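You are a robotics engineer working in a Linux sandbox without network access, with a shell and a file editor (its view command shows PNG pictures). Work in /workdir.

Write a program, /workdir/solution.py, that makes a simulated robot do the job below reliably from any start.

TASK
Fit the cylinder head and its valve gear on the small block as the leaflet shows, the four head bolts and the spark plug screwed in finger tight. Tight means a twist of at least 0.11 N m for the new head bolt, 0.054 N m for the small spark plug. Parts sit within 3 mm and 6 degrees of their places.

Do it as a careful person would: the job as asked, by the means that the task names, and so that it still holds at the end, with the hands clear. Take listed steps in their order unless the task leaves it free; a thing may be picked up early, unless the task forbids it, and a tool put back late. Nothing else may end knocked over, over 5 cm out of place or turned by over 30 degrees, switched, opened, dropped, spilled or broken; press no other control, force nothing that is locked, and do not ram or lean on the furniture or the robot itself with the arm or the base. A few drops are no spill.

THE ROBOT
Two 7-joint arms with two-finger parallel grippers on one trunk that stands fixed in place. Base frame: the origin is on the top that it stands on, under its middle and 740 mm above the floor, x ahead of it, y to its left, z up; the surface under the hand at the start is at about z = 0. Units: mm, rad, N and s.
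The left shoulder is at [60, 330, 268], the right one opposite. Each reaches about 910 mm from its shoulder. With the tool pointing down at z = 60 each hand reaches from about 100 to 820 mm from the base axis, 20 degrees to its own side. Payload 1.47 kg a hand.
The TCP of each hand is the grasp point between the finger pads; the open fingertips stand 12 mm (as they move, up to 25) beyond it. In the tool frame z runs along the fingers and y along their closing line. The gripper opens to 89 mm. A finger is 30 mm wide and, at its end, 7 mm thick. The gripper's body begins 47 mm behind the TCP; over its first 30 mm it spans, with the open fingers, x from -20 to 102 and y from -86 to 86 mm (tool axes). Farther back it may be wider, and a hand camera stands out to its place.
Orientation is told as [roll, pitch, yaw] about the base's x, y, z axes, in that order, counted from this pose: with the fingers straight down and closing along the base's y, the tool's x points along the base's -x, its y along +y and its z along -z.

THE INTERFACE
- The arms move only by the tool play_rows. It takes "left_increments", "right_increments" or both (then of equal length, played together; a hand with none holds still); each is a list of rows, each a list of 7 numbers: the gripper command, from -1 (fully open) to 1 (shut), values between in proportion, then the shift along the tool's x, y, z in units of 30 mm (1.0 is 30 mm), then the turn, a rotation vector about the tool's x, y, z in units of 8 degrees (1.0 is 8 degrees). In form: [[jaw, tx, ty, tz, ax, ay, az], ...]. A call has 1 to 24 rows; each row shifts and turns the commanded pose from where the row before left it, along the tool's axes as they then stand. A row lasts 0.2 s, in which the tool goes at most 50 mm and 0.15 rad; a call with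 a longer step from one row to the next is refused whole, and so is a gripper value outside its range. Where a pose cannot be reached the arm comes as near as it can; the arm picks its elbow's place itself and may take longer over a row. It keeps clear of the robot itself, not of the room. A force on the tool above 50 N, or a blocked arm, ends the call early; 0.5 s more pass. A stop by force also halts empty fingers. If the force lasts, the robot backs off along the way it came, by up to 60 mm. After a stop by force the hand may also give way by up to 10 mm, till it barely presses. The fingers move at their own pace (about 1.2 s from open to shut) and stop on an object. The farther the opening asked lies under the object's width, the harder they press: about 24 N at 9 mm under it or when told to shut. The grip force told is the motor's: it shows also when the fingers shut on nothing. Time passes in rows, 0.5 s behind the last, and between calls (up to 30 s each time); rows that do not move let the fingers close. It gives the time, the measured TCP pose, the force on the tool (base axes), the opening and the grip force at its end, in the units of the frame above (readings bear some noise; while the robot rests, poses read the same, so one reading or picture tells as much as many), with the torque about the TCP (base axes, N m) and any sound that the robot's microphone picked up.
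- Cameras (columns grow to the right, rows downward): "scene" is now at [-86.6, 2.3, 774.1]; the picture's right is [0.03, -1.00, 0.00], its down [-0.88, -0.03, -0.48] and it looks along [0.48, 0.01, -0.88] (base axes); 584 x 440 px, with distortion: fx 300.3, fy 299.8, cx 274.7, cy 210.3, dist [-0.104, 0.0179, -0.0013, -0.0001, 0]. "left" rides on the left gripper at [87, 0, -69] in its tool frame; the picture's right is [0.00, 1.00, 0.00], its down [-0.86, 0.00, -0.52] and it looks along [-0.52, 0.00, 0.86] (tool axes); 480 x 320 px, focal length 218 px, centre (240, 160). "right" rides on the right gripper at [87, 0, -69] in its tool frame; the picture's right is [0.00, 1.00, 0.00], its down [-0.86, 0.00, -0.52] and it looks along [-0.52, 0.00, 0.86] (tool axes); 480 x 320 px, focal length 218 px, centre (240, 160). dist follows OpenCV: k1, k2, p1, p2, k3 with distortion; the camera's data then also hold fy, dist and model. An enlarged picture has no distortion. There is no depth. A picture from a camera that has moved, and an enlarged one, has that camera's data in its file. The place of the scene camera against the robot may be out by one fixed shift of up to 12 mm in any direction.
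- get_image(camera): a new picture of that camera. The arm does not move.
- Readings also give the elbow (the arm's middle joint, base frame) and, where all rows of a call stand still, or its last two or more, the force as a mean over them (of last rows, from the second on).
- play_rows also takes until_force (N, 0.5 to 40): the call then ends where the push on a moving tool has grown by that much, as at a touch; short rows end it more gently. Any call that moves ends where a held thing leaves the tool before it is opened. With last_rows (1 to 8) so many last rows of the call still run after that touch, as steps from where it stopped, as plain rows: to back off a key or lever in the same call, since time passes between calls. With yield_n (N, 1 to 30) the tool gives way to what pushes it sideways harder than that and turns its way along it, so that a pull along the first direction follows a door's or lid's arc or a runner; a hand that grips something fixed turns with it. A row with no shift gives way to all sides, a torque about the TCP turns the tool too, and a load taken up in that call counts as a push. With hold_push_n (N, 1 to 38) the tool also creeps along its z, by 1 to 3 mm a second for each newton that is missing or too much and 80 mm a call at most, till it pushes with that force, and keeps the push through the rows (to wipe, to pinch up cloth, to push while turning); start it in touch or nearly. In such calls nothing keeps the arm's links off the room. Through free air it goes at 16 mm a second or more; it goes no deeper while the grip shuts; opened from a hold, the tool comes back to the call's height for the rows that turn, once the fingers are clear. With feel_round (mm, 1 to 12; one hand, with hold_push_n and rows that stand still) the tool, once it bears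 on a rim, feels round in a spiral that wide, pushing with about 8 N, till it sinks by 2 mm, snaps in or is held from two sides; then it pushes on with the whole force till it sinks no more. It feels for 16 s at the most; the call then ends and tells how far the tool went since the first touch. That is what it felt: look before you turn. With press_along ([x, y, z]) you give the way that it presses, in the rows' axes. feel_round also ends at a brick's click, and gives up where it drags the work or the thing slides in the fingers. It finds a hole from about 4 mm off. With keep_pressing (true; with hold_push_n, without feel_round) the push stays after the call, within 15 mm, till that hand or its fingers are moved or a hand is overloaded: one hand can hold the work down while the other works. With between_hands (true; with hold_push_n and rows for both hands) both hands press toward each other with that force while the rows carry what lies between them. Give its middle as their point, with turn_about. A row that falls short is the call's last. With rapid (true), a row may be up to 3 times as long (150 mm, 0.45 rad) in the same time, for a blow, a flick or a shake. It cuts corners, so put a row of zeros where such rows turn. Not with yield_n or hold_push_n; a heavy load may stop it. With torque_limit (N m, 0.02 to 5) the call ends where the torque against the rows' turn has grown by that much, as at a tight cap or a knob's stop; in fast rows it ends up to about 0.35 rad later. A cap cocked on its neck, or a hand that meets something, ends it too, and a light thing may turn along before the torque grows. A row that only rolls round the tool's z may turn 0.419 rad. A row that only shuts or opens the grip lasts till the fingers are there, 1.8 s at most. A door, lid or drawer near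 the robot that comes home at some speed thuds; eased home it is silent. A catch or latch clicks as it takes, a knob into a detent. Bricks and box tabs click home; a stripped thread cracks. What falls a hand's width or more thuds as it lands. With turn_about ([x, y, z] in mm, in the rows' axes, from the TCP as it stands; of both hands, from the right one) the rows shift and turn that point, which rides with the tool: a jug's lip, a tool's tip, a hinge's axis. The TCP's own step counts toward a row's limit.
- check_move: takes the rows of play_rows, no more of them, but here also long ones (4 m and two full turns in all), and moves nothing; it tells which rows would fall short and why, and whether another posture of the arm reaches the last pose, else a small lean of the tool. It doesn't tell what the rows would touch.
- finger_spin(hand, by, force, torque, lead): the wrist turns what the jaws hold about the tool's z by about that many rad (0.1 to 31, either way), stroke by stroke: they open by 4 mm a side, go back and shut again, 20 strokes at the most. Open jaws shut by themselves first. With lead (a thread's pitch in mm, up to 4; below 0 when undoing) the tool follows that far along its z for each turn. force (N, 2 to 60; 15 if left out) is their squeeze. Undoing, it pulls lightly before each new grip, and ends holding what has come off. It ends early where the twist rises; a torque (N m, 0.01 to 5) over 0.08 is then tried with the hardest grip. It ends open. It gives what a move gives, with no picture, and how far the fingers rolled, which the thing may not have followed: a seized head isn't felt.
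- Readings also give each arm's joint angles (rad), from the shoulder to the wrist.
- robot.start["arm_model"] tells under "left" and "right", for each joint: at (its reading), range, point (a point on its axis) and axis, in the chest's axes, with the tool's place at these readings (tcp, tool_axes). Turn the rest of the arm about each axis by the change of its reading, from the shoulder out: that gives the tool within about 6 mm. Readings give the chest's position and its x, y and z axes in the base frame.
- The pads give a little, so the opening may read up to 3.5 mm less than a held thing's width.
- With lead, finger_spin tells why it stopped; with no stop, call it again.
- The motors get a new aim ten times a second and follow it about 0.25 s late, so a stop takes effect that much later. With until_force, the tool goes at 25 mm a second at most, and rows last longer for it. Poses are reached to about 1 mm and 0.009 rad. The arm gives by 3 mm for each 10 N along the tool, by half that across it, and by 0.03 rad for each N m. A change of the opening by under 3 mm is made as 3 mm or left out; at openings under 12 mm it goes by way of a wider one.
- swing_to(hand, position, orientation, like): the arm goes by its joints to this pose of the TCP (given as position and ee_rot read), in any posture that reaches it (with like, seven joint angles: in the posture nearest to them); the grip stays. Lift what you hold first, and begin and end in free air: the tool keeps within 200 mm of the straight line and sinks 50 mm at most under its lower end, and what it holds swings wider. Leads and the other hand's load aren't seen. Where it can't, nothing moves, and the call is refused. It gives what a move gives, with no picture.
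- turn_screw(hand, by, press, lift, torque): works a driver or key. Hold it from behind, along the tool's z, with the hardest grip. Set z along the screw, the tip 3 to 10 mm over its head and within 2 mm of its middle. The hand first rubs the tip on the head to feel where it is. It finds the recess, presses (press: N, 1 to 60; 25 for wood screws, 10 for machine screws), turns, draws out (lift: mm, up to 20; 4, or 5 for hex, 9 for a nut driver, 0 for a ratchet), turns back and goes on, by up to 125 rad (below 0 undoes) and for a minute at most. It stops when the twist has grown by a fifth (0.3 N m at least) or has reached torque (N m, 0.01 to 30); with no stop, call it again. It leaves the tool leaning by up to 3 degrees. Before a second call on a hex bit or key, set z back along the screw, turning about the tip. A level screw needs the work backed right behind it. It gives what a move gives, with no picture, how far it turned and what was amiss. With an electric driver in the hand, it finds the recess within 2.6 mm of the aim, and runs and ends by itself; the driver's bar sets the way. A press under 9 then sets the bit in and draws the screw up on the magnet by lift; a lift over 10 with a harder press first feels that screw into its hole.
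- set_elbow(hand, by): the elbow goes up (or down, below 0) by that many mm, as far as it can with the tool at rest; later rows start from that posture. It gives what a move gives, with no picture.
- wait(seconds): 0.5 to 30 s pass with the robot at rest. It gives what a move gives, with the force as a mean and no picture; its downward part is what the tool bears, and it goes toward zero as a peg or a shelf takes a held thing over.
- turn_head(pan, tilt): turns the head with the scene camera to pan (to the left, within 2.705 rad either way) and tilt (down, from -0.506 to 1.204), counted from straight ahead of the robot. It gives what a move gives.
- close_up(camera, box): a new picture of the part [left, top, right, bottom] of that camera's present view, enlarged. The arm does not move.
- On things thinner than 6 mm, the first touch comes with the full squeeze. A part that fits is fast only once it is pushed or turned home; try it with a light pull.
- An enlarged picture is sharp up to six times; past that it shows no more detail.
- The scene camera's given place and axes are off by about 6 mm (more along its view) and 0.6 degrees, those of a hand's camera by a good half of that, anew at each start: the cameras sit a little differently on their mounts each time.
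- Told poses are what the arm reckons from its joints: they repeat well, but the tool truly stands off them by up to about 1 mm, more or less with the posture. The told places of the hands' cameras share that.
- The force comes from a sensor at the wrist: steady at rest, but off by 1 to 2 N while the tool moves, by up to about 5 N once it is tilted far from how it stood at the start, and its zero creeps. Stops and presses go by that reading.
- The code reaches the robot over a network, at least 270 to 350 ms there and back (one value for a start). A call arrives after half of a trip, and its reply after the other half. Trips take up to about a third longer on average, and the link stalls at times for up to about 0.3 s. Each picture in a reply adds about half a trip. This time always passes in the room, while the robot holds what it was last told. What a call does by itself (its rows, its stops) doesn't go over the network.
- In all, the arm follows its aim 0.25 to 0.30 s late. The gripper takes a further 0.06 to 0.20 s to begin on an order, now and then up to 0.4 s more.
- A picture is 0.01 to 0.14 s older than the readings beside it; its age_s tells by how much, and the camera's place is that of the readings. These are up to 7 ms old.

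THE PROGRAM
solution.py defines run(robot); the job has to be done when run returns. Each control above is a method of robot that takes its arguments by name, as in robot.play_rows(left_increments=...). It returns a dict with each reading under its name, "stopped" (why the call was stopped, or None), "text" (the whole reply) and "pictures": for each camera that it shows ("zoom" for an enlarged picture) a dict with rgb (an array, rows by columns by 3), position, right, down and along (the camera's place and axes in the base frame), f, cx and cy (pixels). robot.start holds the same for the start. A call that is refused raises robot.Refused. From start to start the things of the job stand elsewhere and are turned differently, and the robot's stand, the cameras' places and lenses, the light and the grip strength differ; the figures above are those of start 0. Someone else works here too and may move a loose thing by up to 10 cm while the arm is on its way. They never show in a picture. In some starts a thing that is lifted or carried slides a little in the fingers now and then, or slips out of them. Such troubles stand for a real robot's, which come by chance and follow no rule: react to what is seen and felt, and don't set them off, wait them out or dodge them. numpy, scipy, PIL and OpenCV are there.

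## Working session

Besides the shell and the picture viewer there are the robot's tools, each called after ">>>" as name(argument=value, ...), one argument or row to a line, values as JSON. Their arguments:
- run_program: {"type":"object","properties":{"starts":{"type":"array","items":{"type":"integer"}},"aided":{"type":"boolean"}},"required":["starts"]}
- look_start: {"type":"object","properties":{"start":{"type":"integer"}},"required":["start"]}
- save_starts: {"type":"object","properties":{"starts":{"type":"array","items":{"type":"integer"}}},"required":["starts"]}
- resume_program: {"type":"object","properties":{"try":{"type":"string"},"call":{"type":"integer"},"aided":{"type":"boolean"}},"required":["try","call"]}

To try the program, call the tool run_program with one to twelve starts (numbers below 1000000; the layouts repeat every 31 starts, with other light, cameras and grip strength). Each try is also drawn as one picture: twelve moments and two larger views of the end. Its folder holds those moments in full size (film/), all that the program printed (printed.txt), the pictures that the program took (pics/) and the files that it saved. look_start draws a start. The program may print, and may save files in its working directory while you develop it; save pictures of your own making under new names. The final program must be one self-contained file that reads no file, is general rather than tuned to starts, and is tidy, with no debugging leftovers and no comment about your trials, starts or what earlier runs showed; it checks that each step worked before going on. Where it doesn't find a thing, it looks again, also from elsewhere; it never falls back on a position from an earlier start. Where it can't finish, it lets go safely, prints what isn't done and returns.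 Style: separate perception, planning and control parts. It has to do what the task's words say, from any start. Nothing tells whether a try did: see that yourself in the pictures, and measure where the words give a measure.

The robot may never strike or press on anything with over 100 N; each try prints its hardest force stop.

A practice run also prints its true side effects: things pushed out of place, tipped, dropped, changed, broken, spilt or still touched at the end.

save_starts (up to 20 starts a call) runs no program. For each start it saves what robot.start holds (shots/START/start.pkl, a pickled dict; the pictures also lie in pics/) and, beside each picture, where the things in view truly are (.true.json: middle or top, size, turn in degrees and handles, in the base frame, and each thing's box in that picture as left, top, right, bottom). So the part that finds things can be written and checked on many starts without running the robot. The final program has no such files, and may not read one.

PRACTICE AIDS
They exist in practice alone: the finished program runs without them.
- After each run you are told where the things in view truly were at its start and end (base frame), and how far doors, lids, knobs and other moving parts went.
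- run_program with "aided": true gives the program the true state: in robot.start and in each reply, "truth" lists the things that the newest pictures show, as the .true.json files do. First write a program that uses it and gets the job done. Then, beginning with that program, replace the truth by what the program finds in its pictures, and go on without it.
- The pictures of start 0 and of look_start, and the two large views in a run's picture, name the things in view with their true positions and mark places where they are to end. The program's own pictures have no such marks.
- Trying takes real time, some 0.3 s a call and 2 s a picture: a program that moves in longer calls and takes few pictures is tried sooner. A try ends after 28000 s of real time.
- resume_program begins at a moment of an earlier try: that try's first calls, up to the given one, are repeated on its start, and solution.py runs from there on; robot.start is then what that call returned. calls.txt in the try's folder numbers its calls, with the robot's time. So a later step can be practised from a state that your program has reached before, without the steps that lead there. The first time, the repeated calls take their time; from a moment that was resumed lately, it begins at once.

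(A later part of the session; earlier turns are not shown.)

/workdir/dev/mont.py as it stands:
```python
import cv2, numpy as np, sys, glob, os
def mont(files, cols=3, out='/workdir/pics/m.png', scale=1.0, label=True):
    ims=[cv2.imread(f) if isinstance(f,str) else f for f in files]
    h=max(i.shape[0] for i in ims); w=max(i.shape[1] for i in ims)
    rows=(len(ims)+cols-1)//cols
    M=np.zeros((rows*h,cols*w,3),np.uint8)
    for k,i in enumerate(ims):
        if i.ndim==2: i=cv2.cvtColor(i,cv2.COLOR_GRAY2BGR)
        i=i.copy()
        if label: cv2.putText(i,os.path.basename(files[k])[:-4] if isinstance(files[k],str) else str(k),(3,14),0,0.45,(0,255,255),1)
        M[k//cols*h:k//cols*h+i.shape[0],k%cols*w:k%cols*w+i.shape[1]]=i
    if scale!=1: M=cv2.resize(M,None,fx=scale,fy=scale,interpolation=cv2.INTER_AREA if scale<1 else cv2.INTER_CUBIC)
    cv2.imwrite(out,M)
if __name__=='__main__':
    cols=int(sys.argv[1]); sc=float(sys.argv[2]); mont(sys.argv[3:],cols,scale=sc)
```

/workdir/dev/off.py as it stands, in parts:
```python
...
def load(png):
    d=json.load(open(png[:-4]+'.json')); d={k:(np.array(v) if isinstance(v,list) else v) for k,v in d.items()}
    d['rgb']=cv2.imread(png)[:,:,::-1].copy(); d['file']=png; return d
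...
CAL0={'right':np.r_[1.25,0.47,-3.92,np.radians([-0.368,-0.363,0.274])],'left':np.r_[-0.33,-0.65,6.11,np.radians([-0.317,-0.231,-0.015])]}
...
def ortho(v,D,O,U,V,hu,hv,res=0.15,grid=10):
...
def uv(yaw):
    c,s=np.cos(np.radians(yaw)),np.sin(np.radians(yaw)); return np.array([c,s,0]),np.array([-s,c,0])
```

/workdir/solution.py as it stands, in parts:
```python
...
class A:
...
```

View /workdir/pics/m.png

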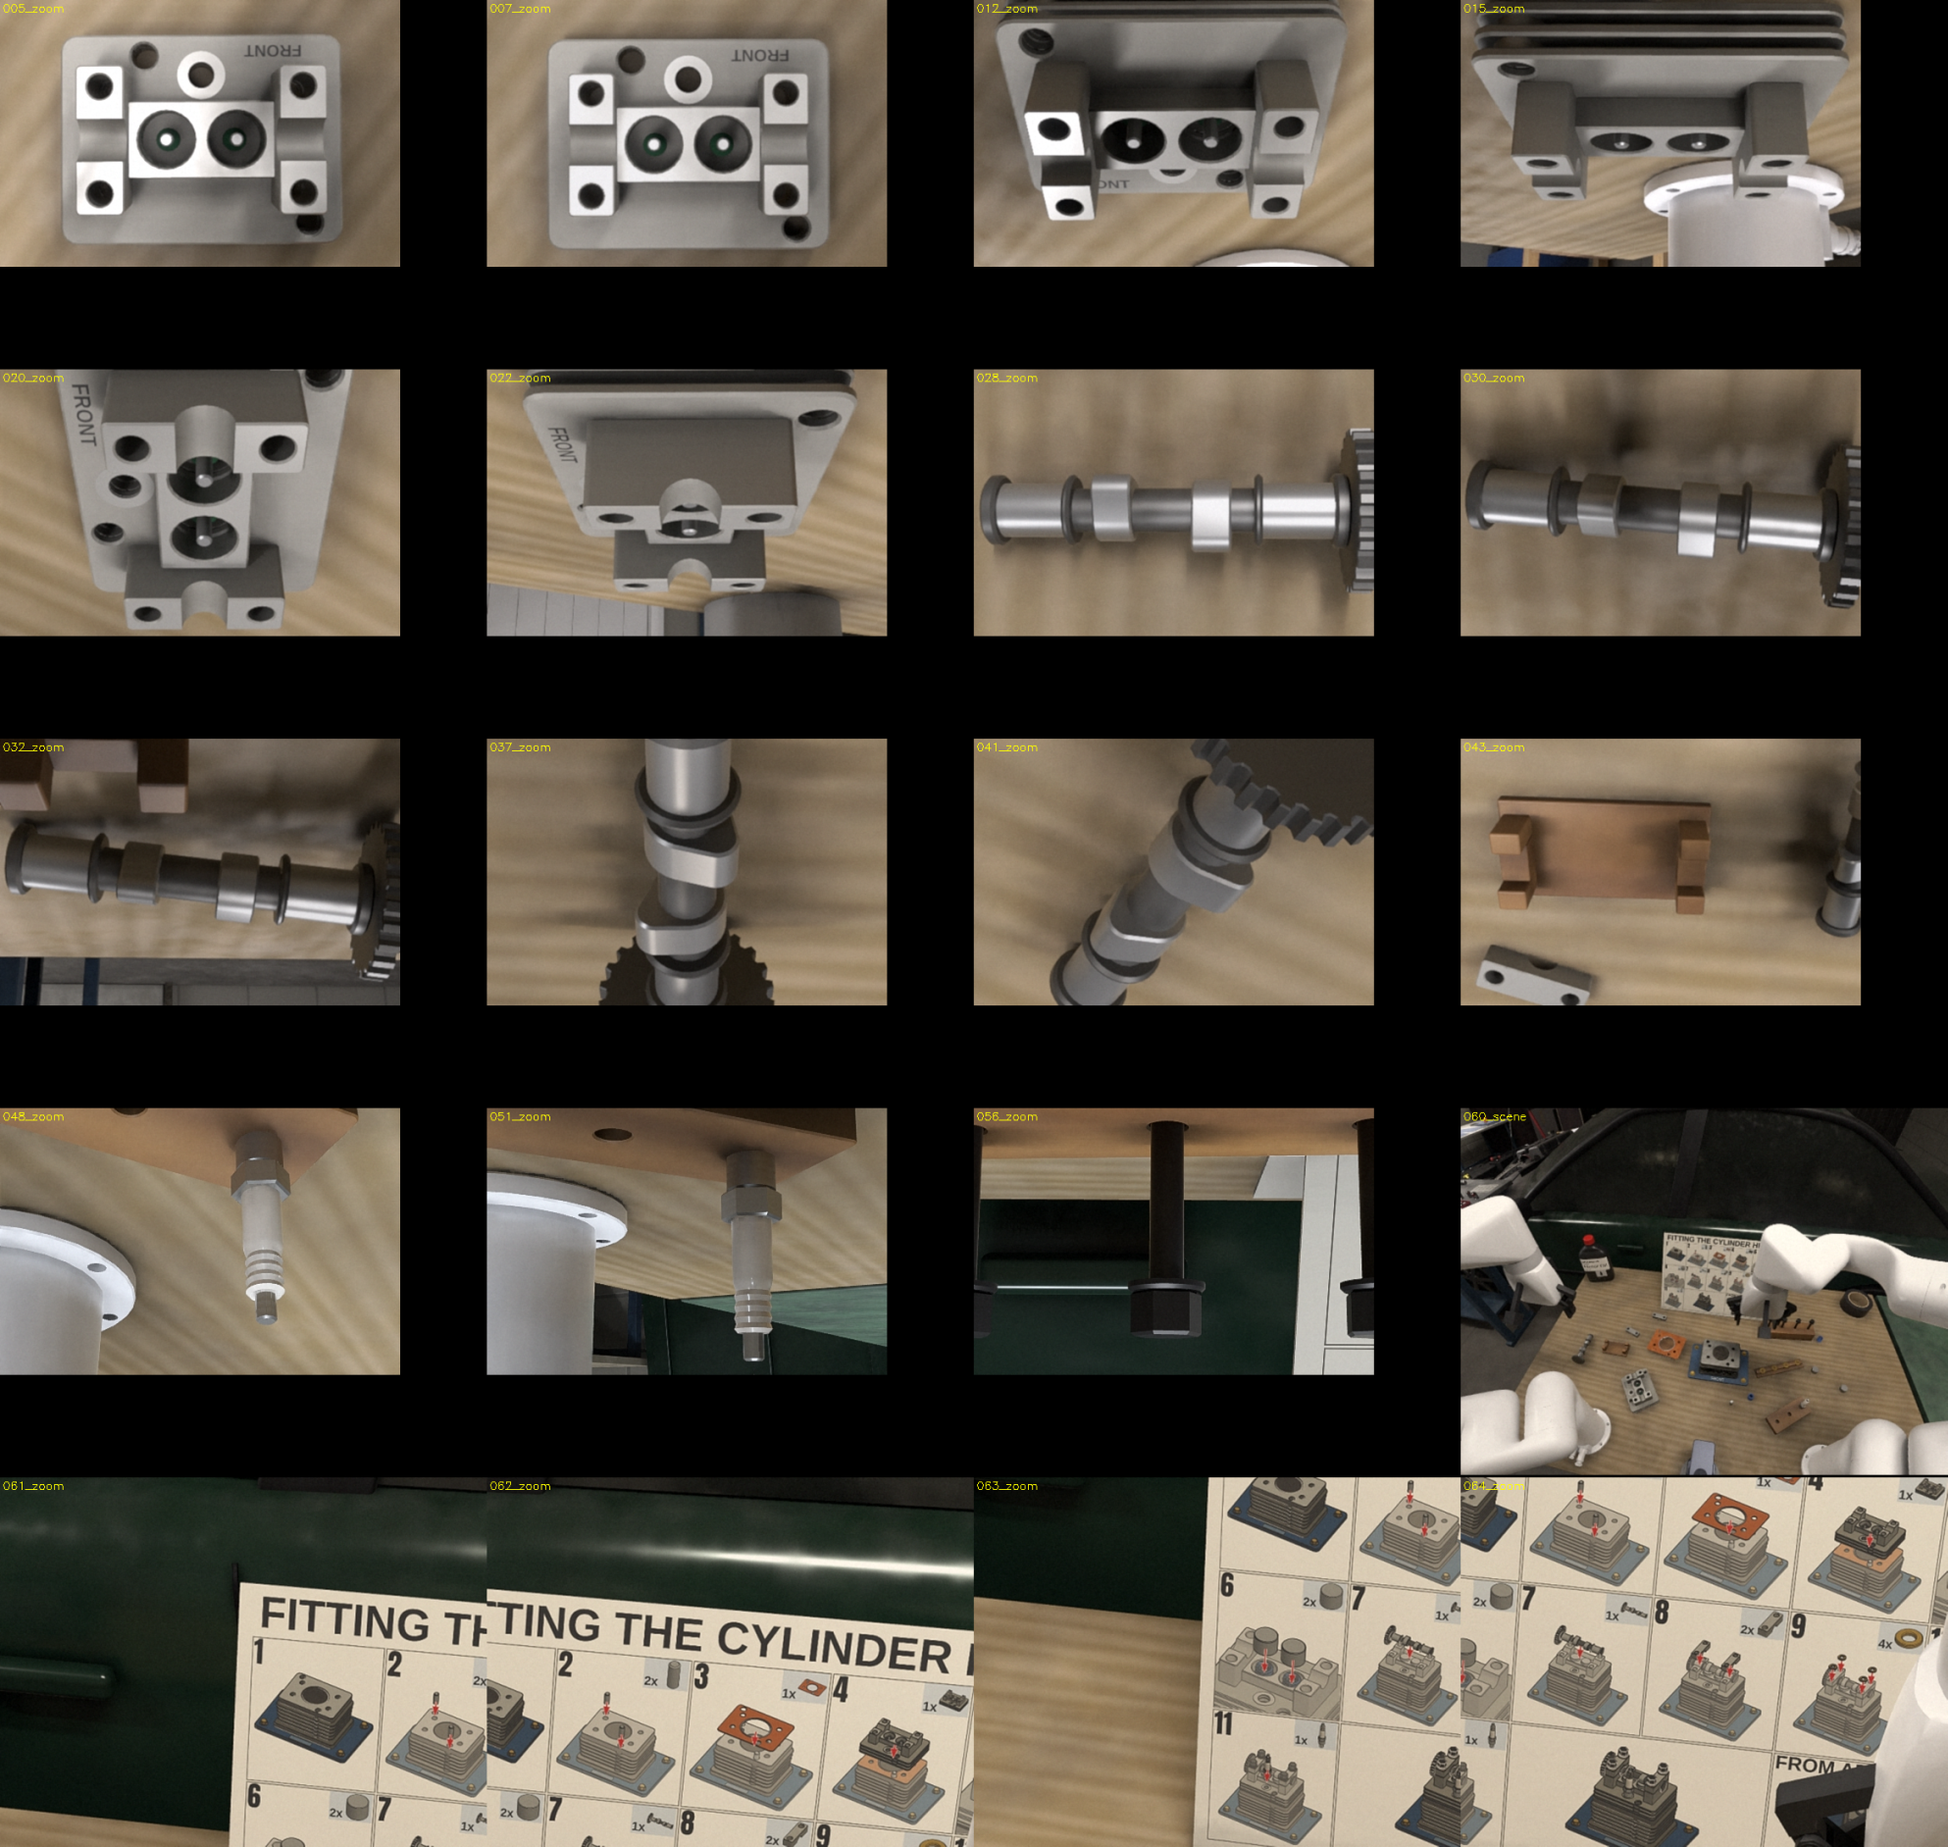

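```bash
cd /workdir; cat > dev/t2.py <<'EOF'
import sys; sys.path.insert(0,'/workdir/dev')
from off import *
from mont import mont
D=CAL0['left']; U,V=uv(-145); Z=np.array([0,0,1.]); O=np.array([203,218,0.])
L=lambda n: load(f'/workdir/runs/008_start0/pics/{n:03d}_zoom.png')
ims=[ortho(L(7),D,O+46*Z,U,V,62,48,0.14), ortho(L(7),D,O+20*Z,U,V,62,48,0.14),
 ortho(L(15),D,O+28*V+20*Z,-U,Z,62,48,0.14), ortho(L(15),D,O+15*V+20*Z,-U,Z,62,48,0.14)]
mont(ims,2)
EOF
python3 dev/t2.py
```

```text
(no output)
```

View /workdir/pics/m.png

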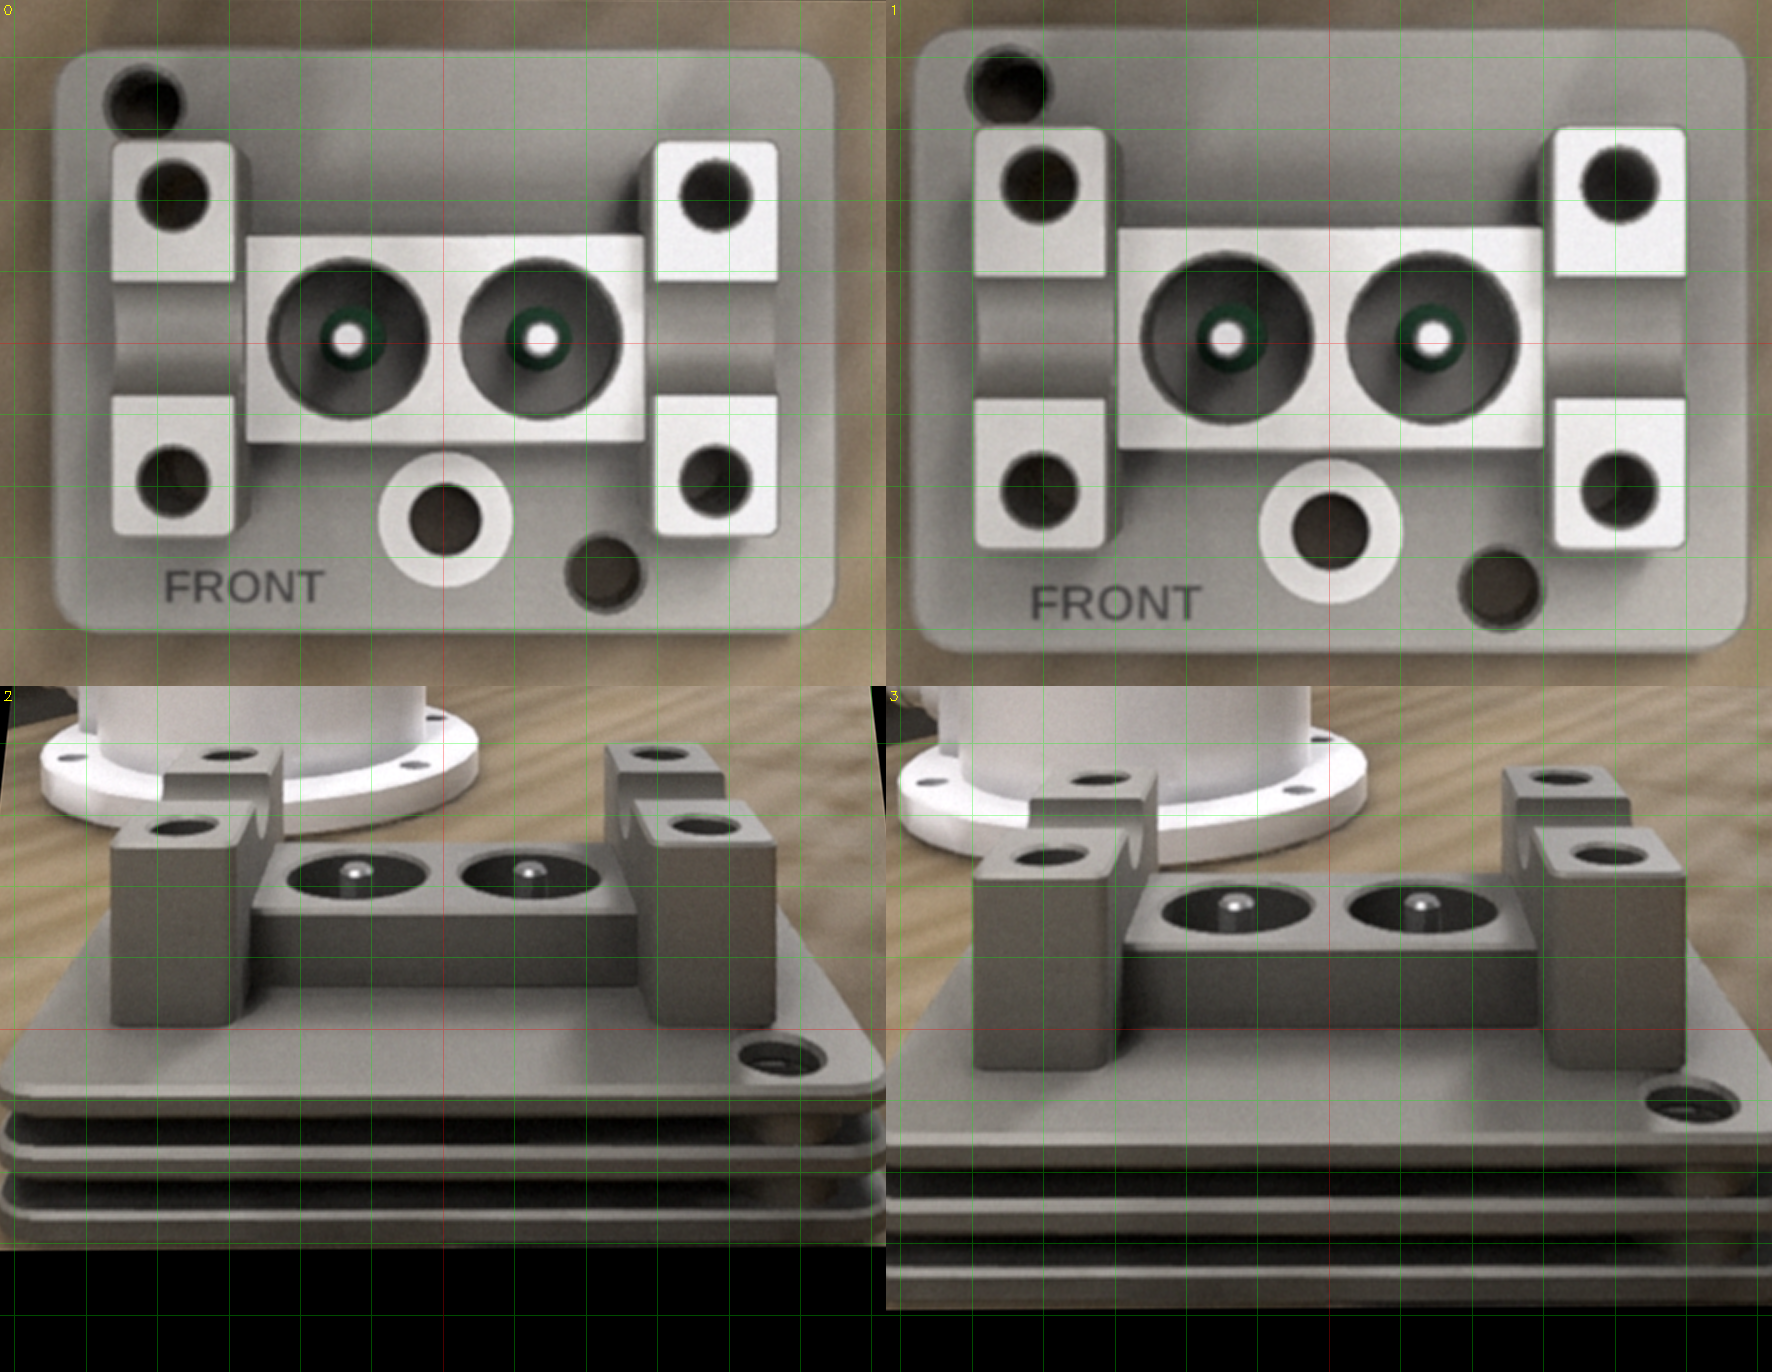

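```bash
cd /workdir; cat > dev/t2.py <<'EOF'
import sys; sys.path.insert(0,'/workdir/dev')
from off import *
from mont import mont
D=CAL0['left']; U,V=uv(2); Z=np.array([0,0,1.]); O=np.array([312,454,17.])
L=lambda n,r='008': load(f'/workdir/runs/{r}_start0/pics/{n:03d}_zoom.png')
best=[]
for sg in (1,-1):
    t=np.radians(7.3)*sg; A=U*np.cos(t)+Z*np.sin(t); W=np.cross(A,V)
    best+= [ortho(L(24,'003'),D,O,A,V,62,28,0.14), ortho(L(32),D,O,A,W,62,28,0.14)]
D=CAL0['right']
v=L(56); best.append(ortho(v,D,[491,-232,70],[0,-1,0],Z,62,28,0.14))
U,V=uv(-21); best.append(ortho(L(29,'003'),CAL0['left'],[411,307,14],V,-U,62,28,0.14))
mont(best,2)
EOF
python3 dev/t2.py
```

```text
(no output)
```

View /workdir/pics/m.png

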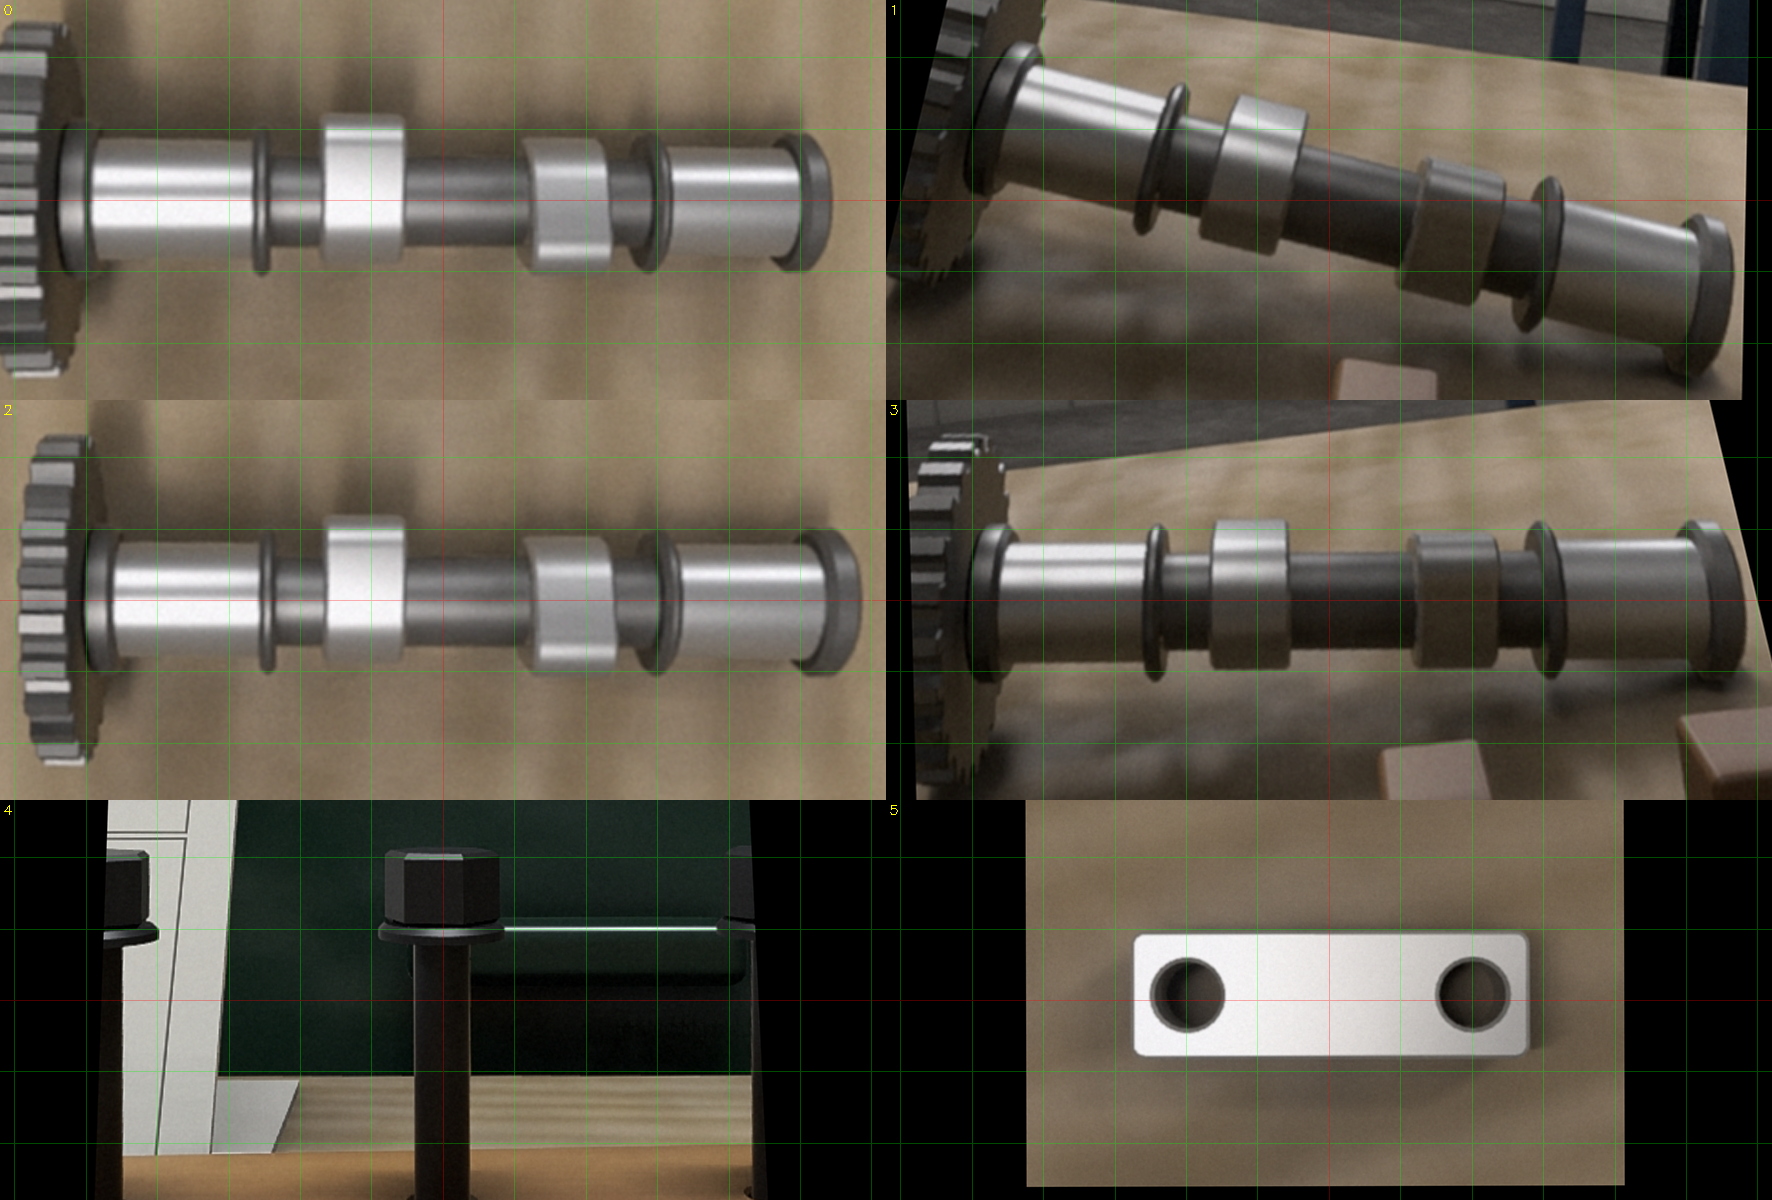

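```bash
cd /workdir; cat > dev/lib1.py <<'EOF'
import numpy as np, json, time, cv2
from scipy.spatial.transform import Rotation as Rot
R0 = np.diag([-1.0, 1.0, -1.0])
SH={'left':np.array([60.,330]),'right':np.array([60.,-330])}
def Rof(rpy): return Rot.from_euler('xyz', rpy).as_matrix() @ R0
def down(yaw_deg, pitch_deg=0): return Rot.from_euler('z', yaw_deg, degrees=True).as_matrix() @ Rot.from_euler('y', pitch_deg, degrees=True).as_matrix() @ R0
def tip(w): return 12+np.sqrt(55**2-(w/2-8.9)**2)-42.04
def yaw_of(R): return np.degrees(np.arctan2(-R[0,1],R[1,1]))
class Arm:
    def __init__(s, robot, h, st):
        s.r=robot; s.h=h; s.st=st; s.jaw=1-2*st[h+'_grip_width']/88.7
        if st[h+'_grasp_force']>5: s.jaw=1.0
        s.jaw=float(np.clip(s.jaw,-1,1))
        s.p,s.R=s.pose()
    def pose(s): return np.array(s.st[s.h+'_position'],float), Rof(s.st[s.h+'_ee_rot'])
    def rows(s, goals, step=40, turn=8):
        p,R=s.p.copy(),s.R.copy(); out=[]
        for g,G in goals:
            g=np.array(g,float); p0,Ra=p.copy(),R.copy()
            rv=Rot.from_matrix(Ra.T@G).as_rotvec()
            n=int(max(1,np.ceil(np.linalg.norm(g-p0)/step),np.ceil(np.degrees(np.linalg.norm(rv))/turn)))
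            for i in range(1,n+1):
                d=(R.T@(p0+(g-p0)*i/n-p)).round(1)
                w=np.degrees(Rot.from_matrix(R.T@Ra@Rot.from_rotvec(rv*i/n).as_matrix()).as_rotvec()).round(1)
                p=p+R@d; R=R@Rot.from_rotvec(np.radians(w)).as_matrix()
                out.append(([s.jaw]+list(d/30)+list(w/8),p,R))
        return out
    def play(s, rows, **kw):
        for i in range(0,len(rows),24):
            ch=rows[i:i+24]
            r=s.r.play_rows(**{s.h+'_increments':[[float(x) for x in c[0]] for c in ch]},**kw); s.st.update(r)
            s.p,s.R=ch[-1][1:]
            if r['stopped'] or 'hold_push_n' in kw or 'yield_n' in kw:
                s.p,s.R=s.pose(); break
        return r
    def say(s,what,goal=None):
        q,Q=s.pose(); h=s.h; r=s.st
        print('%6.1f'%r['clock'],h[0],what,q,'' if goal is None else 'err %s %s'%((q-goal[0]).round(1),np.degrees(Rot.from_matrix(Q@goal[1].T).as_rotvec()).round(1)),'F',r[h+'_force'],'T',r[h+'_torque'],'w',r[h+'_grip_width'],r[h+'_grasp_force'], r['stopped'] or '', s.extra())
    def extra(s):
        return [l for l in s.st['text'].split('\n') if l and not l.startswith(('clock','left_','right_','chest','head pan','left joints','right joints','stopped'))]
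    def go(s,p,R=None,step=40,**kw):
        R=s.R if R is None else R
        r=s.play(s.rows([(p,R)],step),**kw); s.say('go',(np.array(p),R)); return r
    def up(s,dz,**kw): return s.go(s.p+[0,0,dz],**kw)
    def polar(s,p,R):
        d=np.array(p[:2])-SH[s.h]; az=np.degrees(np.arctan2(d[1],d[0]))
        return np.array([az,np.hypot(*d),p[2],(yaw_of(R)-az)%360])
    def travel(s,p,yaw,z=300):
        a=s.polar(s.p,s.R); b=s.polar(p,down(yaw)); z=max(z,p[2])
        q7=s.st[s.h+'_joint angles'][6]*(1 if s.h=='left' else -1)
        a[3]+=360*np.round((np.degrees(q7)+180-a[3])/360)
        n=int(max(1,np.ceil(abs(b[0]-a[0])/8),np.ceil(abs(b[3]+b[0]-a[3]-a[0])/8),np.ceil(abs(b[1]-a[1])/40)))
        goals=[([*s.p[:2],max(z,s.p[2])],s.R)]
        for i in range(1,n+1):
            c=a+(b-a)*i/n
            goals.append(([*(SH[s.h]+c[1]*np.array([np.cos(np.radians(c[0])),np.sin(np.radians(c[0]))])),z],down(c[0]+c[3])))
        goals.append((p,down(yaw)))
        s.play(s.rows(goals,45,8.4)); s.say('travel',(np.array(p),down(yaw)))
    def grip(s,w):
        s.jaw=float(np.clip(1-2*w/88.7,-1,1))
        s.st.update(s.r.play_rows(**{s.h+'_increments':[[s.jaw,0,0,0,0,0,0]]})); s.say('grip %s'%w)
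    def still(s,n=3,**kw):
        r=s.play([([s.jaw,0,0,0,0,0,0],s.p,s.R)]*n,**kw); s.say('still %s'%kw); return r
    def zoom(s,P,half_mm):
        p,R=s.pose(); c=p+R@[87,0,-69]
        M=R@np.array([[0,1,0],[-0.856,0,-0.517],[-0.517,0,0.856]]).T
        q=M.T@(np.array(P)-c); u,v=240+218*q[0]/q[2],160+218*q[1]/q[2]
        hh=max(218*half_mm/q[2],26); hw=1.5*hh
        u=np.clip(u,hw,480-hw); v=np.clip(v,hh,320-hh)
        return s.r.close_up(camera=s.h,box=[int(u-hw),int(v-hh),int(u+hw),int(v+hh)])
    def hand(s,z=30,half=35):
        p,R=s.pose(); return s.zoom(p+R@[0,0,z],half)
    def near(s,P,yaw,height,half,lean=12):
        R=down(yaw); c=np.array(P,float)+[0,0,height]+R[:,0]*height*np.tan(np.radians(lean))
        s.travel(c-R@[87,0,-69],yaw,z=0); return s.zoom(P,half)
BL=np.array([334.8,-20.0,79.8])
def blk(u,v,z=0): return BL+[v,-u,z]
def scene(robot,P,half=45):
    c=np.array([-86.6,2.3,774.1]); A=np.array([[0.0301,-0.9995,0],[-0.8783,-0.0265,-0.4773],[0.4771,0.0144,-0.8787]])
    q=A@(np.array(P)-c); u,v=274.7+300*q[0]/q[2],210.3+300*q[1]/q[2]
    return robot.close_up(camera='scene',box=[int(u-half),int(v-half*.75),int(u+half),int(v+half*.75)])
EOF
cat > dev/e7.py <<'EOF'
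def run(robot):
    st=dict(robot.start); L=Arm(robot,'left',st); Rr=Arm(robot,'right',st)
    L.travel([250,400,330],90)
    print(robot.check_move(right_increments=[[1,0,0,0,0,0,10],[1,30,0,0,0,0,0],[1,-50,0,0,0,0,0]]))
    print(robot.check_move(right_increments=[[1,0,0,1,0,0,1]]))
    # look at the right gripper from the left camera
    Rr.travel([350,-120,300],0); Rr.grip(20)
    L.go([200,100,300],down(-60,-50))
    L.zoom([350,-120,330],75)
    Rr.go([350,-120,300],down(-60)); L.zoom([350,-120,330],75)
    Rr.grip(88); L.zoom([350,-120,330],75)
    Rr.go([350,-120,300],down(-150)); L.zoom([350,-120,350],100)
    L.go([250,300,330],down(0)); L.travel([250,400,330],90)
    a=Rr
    # touch the table and the deck with shut fingers
    a.grip(0)
    a.travel([260,-60,40],-90); a.go([260,-60,15],until_force=3); a.still(); a.up(10)
    a.travel(blk(0,-35,40),-90); a.go(blk(0,-35,15),until_force=3); a.still(); a.up(10)
    a.grip(26)
    a.near([402,0,24],-150,190,40)
    # dowel
    a.travel([208,-68,80],-60); a.hand(70); a.go([208,-68,tip(10)+14]); a.hand(); a.grip(0); a.hand(); a.up(30); a.hand()
    a.travel(blk(24,-35,tip(10)+14+5),-60); a.hand()
    a.go(blk(24,-35,tip(10)+1),until_force=5); a.still(); a.hand()
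    a.grip(20); a.up(40); a.hand(70); scene(robot,BL)
EOF
cat dev/lib1.py dev/e7.py > solution.py
```

```text
(no output)
```

>>> run_program(
  starts=[0],
  aided=true,
)

```text
start 0: the program ran to its end; ended at 75 s after 44 calls; force stops 1, the hardest at 50 N; side effects: none; picture: runs/009_start0/film.png
truly, at the start (base frame, mm): head dowel middle [208.0, -68.0, 12.0], turned 165.0 degrees; head gasket middle [379.0, 169.0, 15.0], turned -101.0 degrees; small cylinder head middle [203.0, 218.0, 23.0], turned -145.0 degrees; valve spring middle [478.0, -379.0, 11.0], turned -134.0 degrees; bucket tappet middle [297.0, -427.0, 8.0], turned 126.0 degrees; valve spring middle [234.0, -126.0, 11.0], turned -9.0 degrees; bucket tappet middle [353.0, -342.0, 8.0], turned -39.0 degrees; short camshaft middle [312.0, 454.0, 17.0], turned 2.0 degrees; camshaft cap middle [494.0, 225.0, 7.0], turned -9.0 degrees; camshaft cap middle [411.0, 307.0, 7.0], turned -21.0 degrees; head washer middle [325.0, -164.0, 16.0], turned -69.0 degrees; head washer middle [340.0, -203.0, 16.0], turned -69.0 degrees; head washer middle [355.0, -242.0, 16.0], turned -69.0 degrees; head washer middle [369.0, -281.0, 16.0], turned -69.0 degrees; new head bolt middle [488.0, -184.0, 49.0], turned -86.0 degrees; new head bolt middle [491.0, -232.0, 49.0], turned -69.0 degrees
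truly, at the end (base frame, mm): head dowel middle [300.0, -44.0, 80.0], turned 169.0 degrees; head gasket middle [379.0, 169.0, 15.0], turned -101.0 degrees; small cylinder head middle [203.0, 218.0, 23.0], turned -145.0 degrees; valve spring middle [478.0, -379.0, 11.0], turned -134.0 degrees; bucket tappet middle [297.0, -427.0, 8.0], turned 126.0 degrees; valve spring middle [234.0, -126.0, 11.0], turned -9.0 degrees; bucket tappet middle [353.0, -342.0, 8.0], turned -39.0 degrees; short camshaft middle [312.0, 454.0, 17.0], turned 2.0 degrees; camshaft cap middle [494.0, 225.0, 7.0], turned -9.0 degrees; camshaft cap middle [411.0, 307.0, 7.0], turned -21.0 degrees; head washer middle [325.0, -164.0, 16.0], turned -69.0 degrees; head washer middle [340.0, -203.0, 16.0], turned -69.0 degrees; head washer middle [355.0, -242.0, 16.0], turned -69.0 degrees; head washer middle [369.0, -281.0, 16.0], turned -69.0 degrees; new head bolt middle [488.0, -184.0, 49.0], turned -86.0 degrees; new head bolt middle [491.0, -232.0, 49.0], turned -69.0 degrees
0 0.0  ['stops so far: 1, the hardest at 50 N']
  45.1 r go [299.5 -20.7 104.5] err [-0.3 -0.7  9.7] [-0.1  0.  -0. ] F [-0.4, -0.6, 1.7] T [0.01, 0.03, 0.01] w 0.0 0.1 stopped in row 1 (right hand): the force on the tool changed by as much as was asked; the commanded pose now lies on the row's line, as far along as the tool got ['stops so far: 1, the hardest at 50 N']
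  46.6 r still {} [299.6 -20.5 104.5]  F [0.0, -0.1, 0.8] T [0.0, 0.03, 0.0] w 0.0 0.0  ['stops so far: 1, the hardest at 50 N']
  47.6 r go [299.4 -19.8 114.3] err [-0.1  0.9 -0.2] [-0.  -0.1  0. ] F [-0.1, -0.3, -0.2] T [0.06, -0.02, -0.01] w 0.0 0.0  ['stops so far: 1, the hardest at 50 N']
  49.4 r grip 26 [299.4 -19.7 114.1]  F [-0.1, -0.5, -0.3] T [0.09, -0.01, -0.01] w 26.0 0.0  ['stops so far: 1, the hardest at 50 N']
  52.2 r travel [361.6 -22.2 145.3] err [-0.   1.1  0.3] [0.1 0.2 0.2] F [-0.3, 0.0, 0.4] T [0.0, -0.04, 0.0] w 26.0 0.1  ['stops so far: 1, the hardest at 50 N']
  57.8 r travel [207.7 -68.2  80.1] err [-0.3 -0.2  0.1] [-0.   0.2  0.3] F [0.0, 0.1, 0.3] T [0.0, 0.0, -0.01] w 26.0 0.1  ['stops so far: 1, the hardest at 50 N']
  59.5 r go [208.1 -67.4  38.7] err [ 0.1  0.6 -0.1] [-0.3  0.   0.1] F [0.0, 0.2, 0.2] T [-0.02, 0.0, 0.0] w 26.0 0.0  ['stops so far: 1, the hardest at 50 N']
  61.7 r grip 0 [208.1 -67.6  38.9]  F [-0.1, 0.1, 0.2] T [0.01, -0.01, 0.0] w 9.9 23.4  ['stops so far: 1, the hardest at 50 N']
  63.2 r go [208.6 -67.6  69.4] err [0.6 0.4 0.6] [-0.1  0.   0.1] F [-0.2, 0.0, 0.1] T [0.0, -0.02, -0.01] w 9.9 24.4  ['stops so far: 1, the hardest at 50 N']
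  67.4 r travel [300.5 -44.3 123.7] err [ 0.7 -0.3  0.1] [-0.2  0.   0.1] F [0.1, 0.2, -0.1] T [-0.03, 0.03, 0.0] w 9.9 24.3  ['stops so far: 1, the hardest at 50 N']
  69.4 r go [300.3 -43.6 116.6] err [ 0.5  0.4 11. ] [-0.2  0.   0.1] F [-0.4, -0.3, 0.7] T [-0.02, 0.0, 0.0] w 9.9 23.7 stopped in row 1 (right hand): the force on the tool changed by as much as was asked; the commanded pose now lies on the row's line, as far along as the tool got ['stops so far: 1, the hardest at 50 N']
  70.9 r still {} [300.3 -43.5 116.6]  F [-0.5, -0.4, 0.1] T [0.02, -0.01, 0.0] w 9.9 23.7  ['stops so far: 1, the hardest at 50 N']
  72.9 r grip 20 [300.3 -43.5 116.6]  F [-0.1, -0.4, 0.2] T [0.05, 0.0, 0.0] w 19.5 0.0  ['stops so far: 1, the hardest at 50 N']
  74.0 r go [299.6 -43.  157.3] err [-0.7  0.6  0.7] [ 0.3 -0.1  0.1] F [0.2, 0.2, 0.1] T [-0.02, 0.04, -0.02] w 19.5 0.0  ['stops so far: 1, the hardest at 50 N']
```

```bash
cd /workdir; cut -c1-900 runs/009_start0/printed.txt | head -8;  python3 dev/mont.py 4 0.8 $(ls runs/009_start0/pics/*.png | tail -n +4)
```

```text
   3.7 l travel [249.3 399.4 329.8] err [-0.7 -0.6 -0.2] [0.1 0.  0.2] F [0.4, -0.5, 0.1] T [0.09, 0.07, 0.0] w 88.7 0.1  []
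{'stopped': None, 'text': 'right hand would fall short: row 2, 3 (row 2: the arm is stretched; short by 377.0 mm and 0.0 rad; another posture of the arm reaches the last pose)', 'right hand would fall short': 'row 2, 3 (row 2: the arm is stretched; short by 377.0 mm and 0.0 rad; another posture of the arm reaches the last pose)', 'truth': [{'name': 'head dowel', 'centre': [208.0, -68.0, 12.0], 'size': [10.0, 10.0, 24.0], 'yaw': 165.0, 'tilt': 0, 'foot_top_z': [0.0, 24.0]}, {'name': 'head gasket', 'centre': [379.0, 169.0, 15.0], 'size': [118.0, 88.0, 2.0], 'yaw': -101.0, 'tilt': 0, 'foot_top_z': [14.0, 16.0]}, {'name': 'small cylinder head', 'centre': [203.0, 218.0, 23.0], 'size': [118.0, 88.0, 46.0], 'yaw': -145.0, 'tilt': 0, 'foot_top_z': [0.0, 46.0]}, {'name': 'valve spring', 'centre': [478.0, -379.0, 11.0], 'size': [17.0, 17.0, 22.0], 'yaw': -134.0, 'tilt': 0, 'foot_top_z': [0.0, 22.0
{'stopped': None, 'text': 'every row is in reach', 'every row is in reach': '', 'truth': [{'name': 'head dowel', 'centre': [208.0, -68.0, 12.0], 'size': [10.0, 10.0, 24.0], 'yaw': 165.0, 'tilt': 0, 'foot_top_z': [0.0, 24.0]}, {'name': 'head gasket', 'centre': [379.0, 169.0, 15.0], 'size': [118.0, 88.0, 2.0], 'yaw': -101.0, 'tilt': 0, 'foot_top_z': [14.0, 16.0]}, {'name': 'small cylinder head', 'centre': [203.0, 218.0, 23.0], 'size': [118.0, 88.0, 46.0], 'yaw': -145.0, 'tilt': 0, 'foot_top_z': [0.0, 46.0]}, {'name': 'valve spring', 'centre': [478.0, -379.0, 11.0], 'size': [17.0, 17.0, 22.0], 'yaw': -134.0, 'tilt': 0, 'foot_top_z': [0.0, 22.0]}, {'name': 'bucket tappet', 'centre': [297.0, -427.0, 8.0], 'size': [22.0, 22.0, 16.0], 'yaw': 126.0, 'tilt': 0, 'foot_top_z': [0.0, 17.0]}, {'name': 'valve spring', 'centre': [234.0, -126.0, 11.0], 'size': [17.0, 17.0, 22.0], 'yaw': -9.0, 'tilt': 0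,
   6.3 r travel [ 349.9 -119.7  300. ] err [-0.1  0.3  0. ] [-0.1 -0.1 -0. ] F [0.1, -0.2, 0.0] T [0.03, 0.01, -0.01] w 88.7 0.0  []
   8.3 r grip 20 [ 349.9 -119.7  299.9]  F [0.0, -0.2, -0.1] T [0.02, -0.01, -0.01] w 20.5 0.0  []
  13.2 l go [199.7  99.9 300.3] err [-0.3 -0.1  0.3] [ 0.2 -0.2 -0. ] F [0.1, 0.5, 0.9] T [0.05, 0.07, -0.03] w 88.7 0.0  []
  16.2 r go [ 349.8 -119.8  300. ] err [-0.2  0.2  0. ] [-0.2  0.   0.1] F [-0.2, 0.1, 0.2] T [-0.02, -0.02, 0.0] w 20.5 0.0  []
  18.8 r grip 88 [ 349.9 -119.8  299.8]  F [-0.2, -0.2, 0.2] T [0.03, -0.02, -0.01] w 88.0 0.0  []
```

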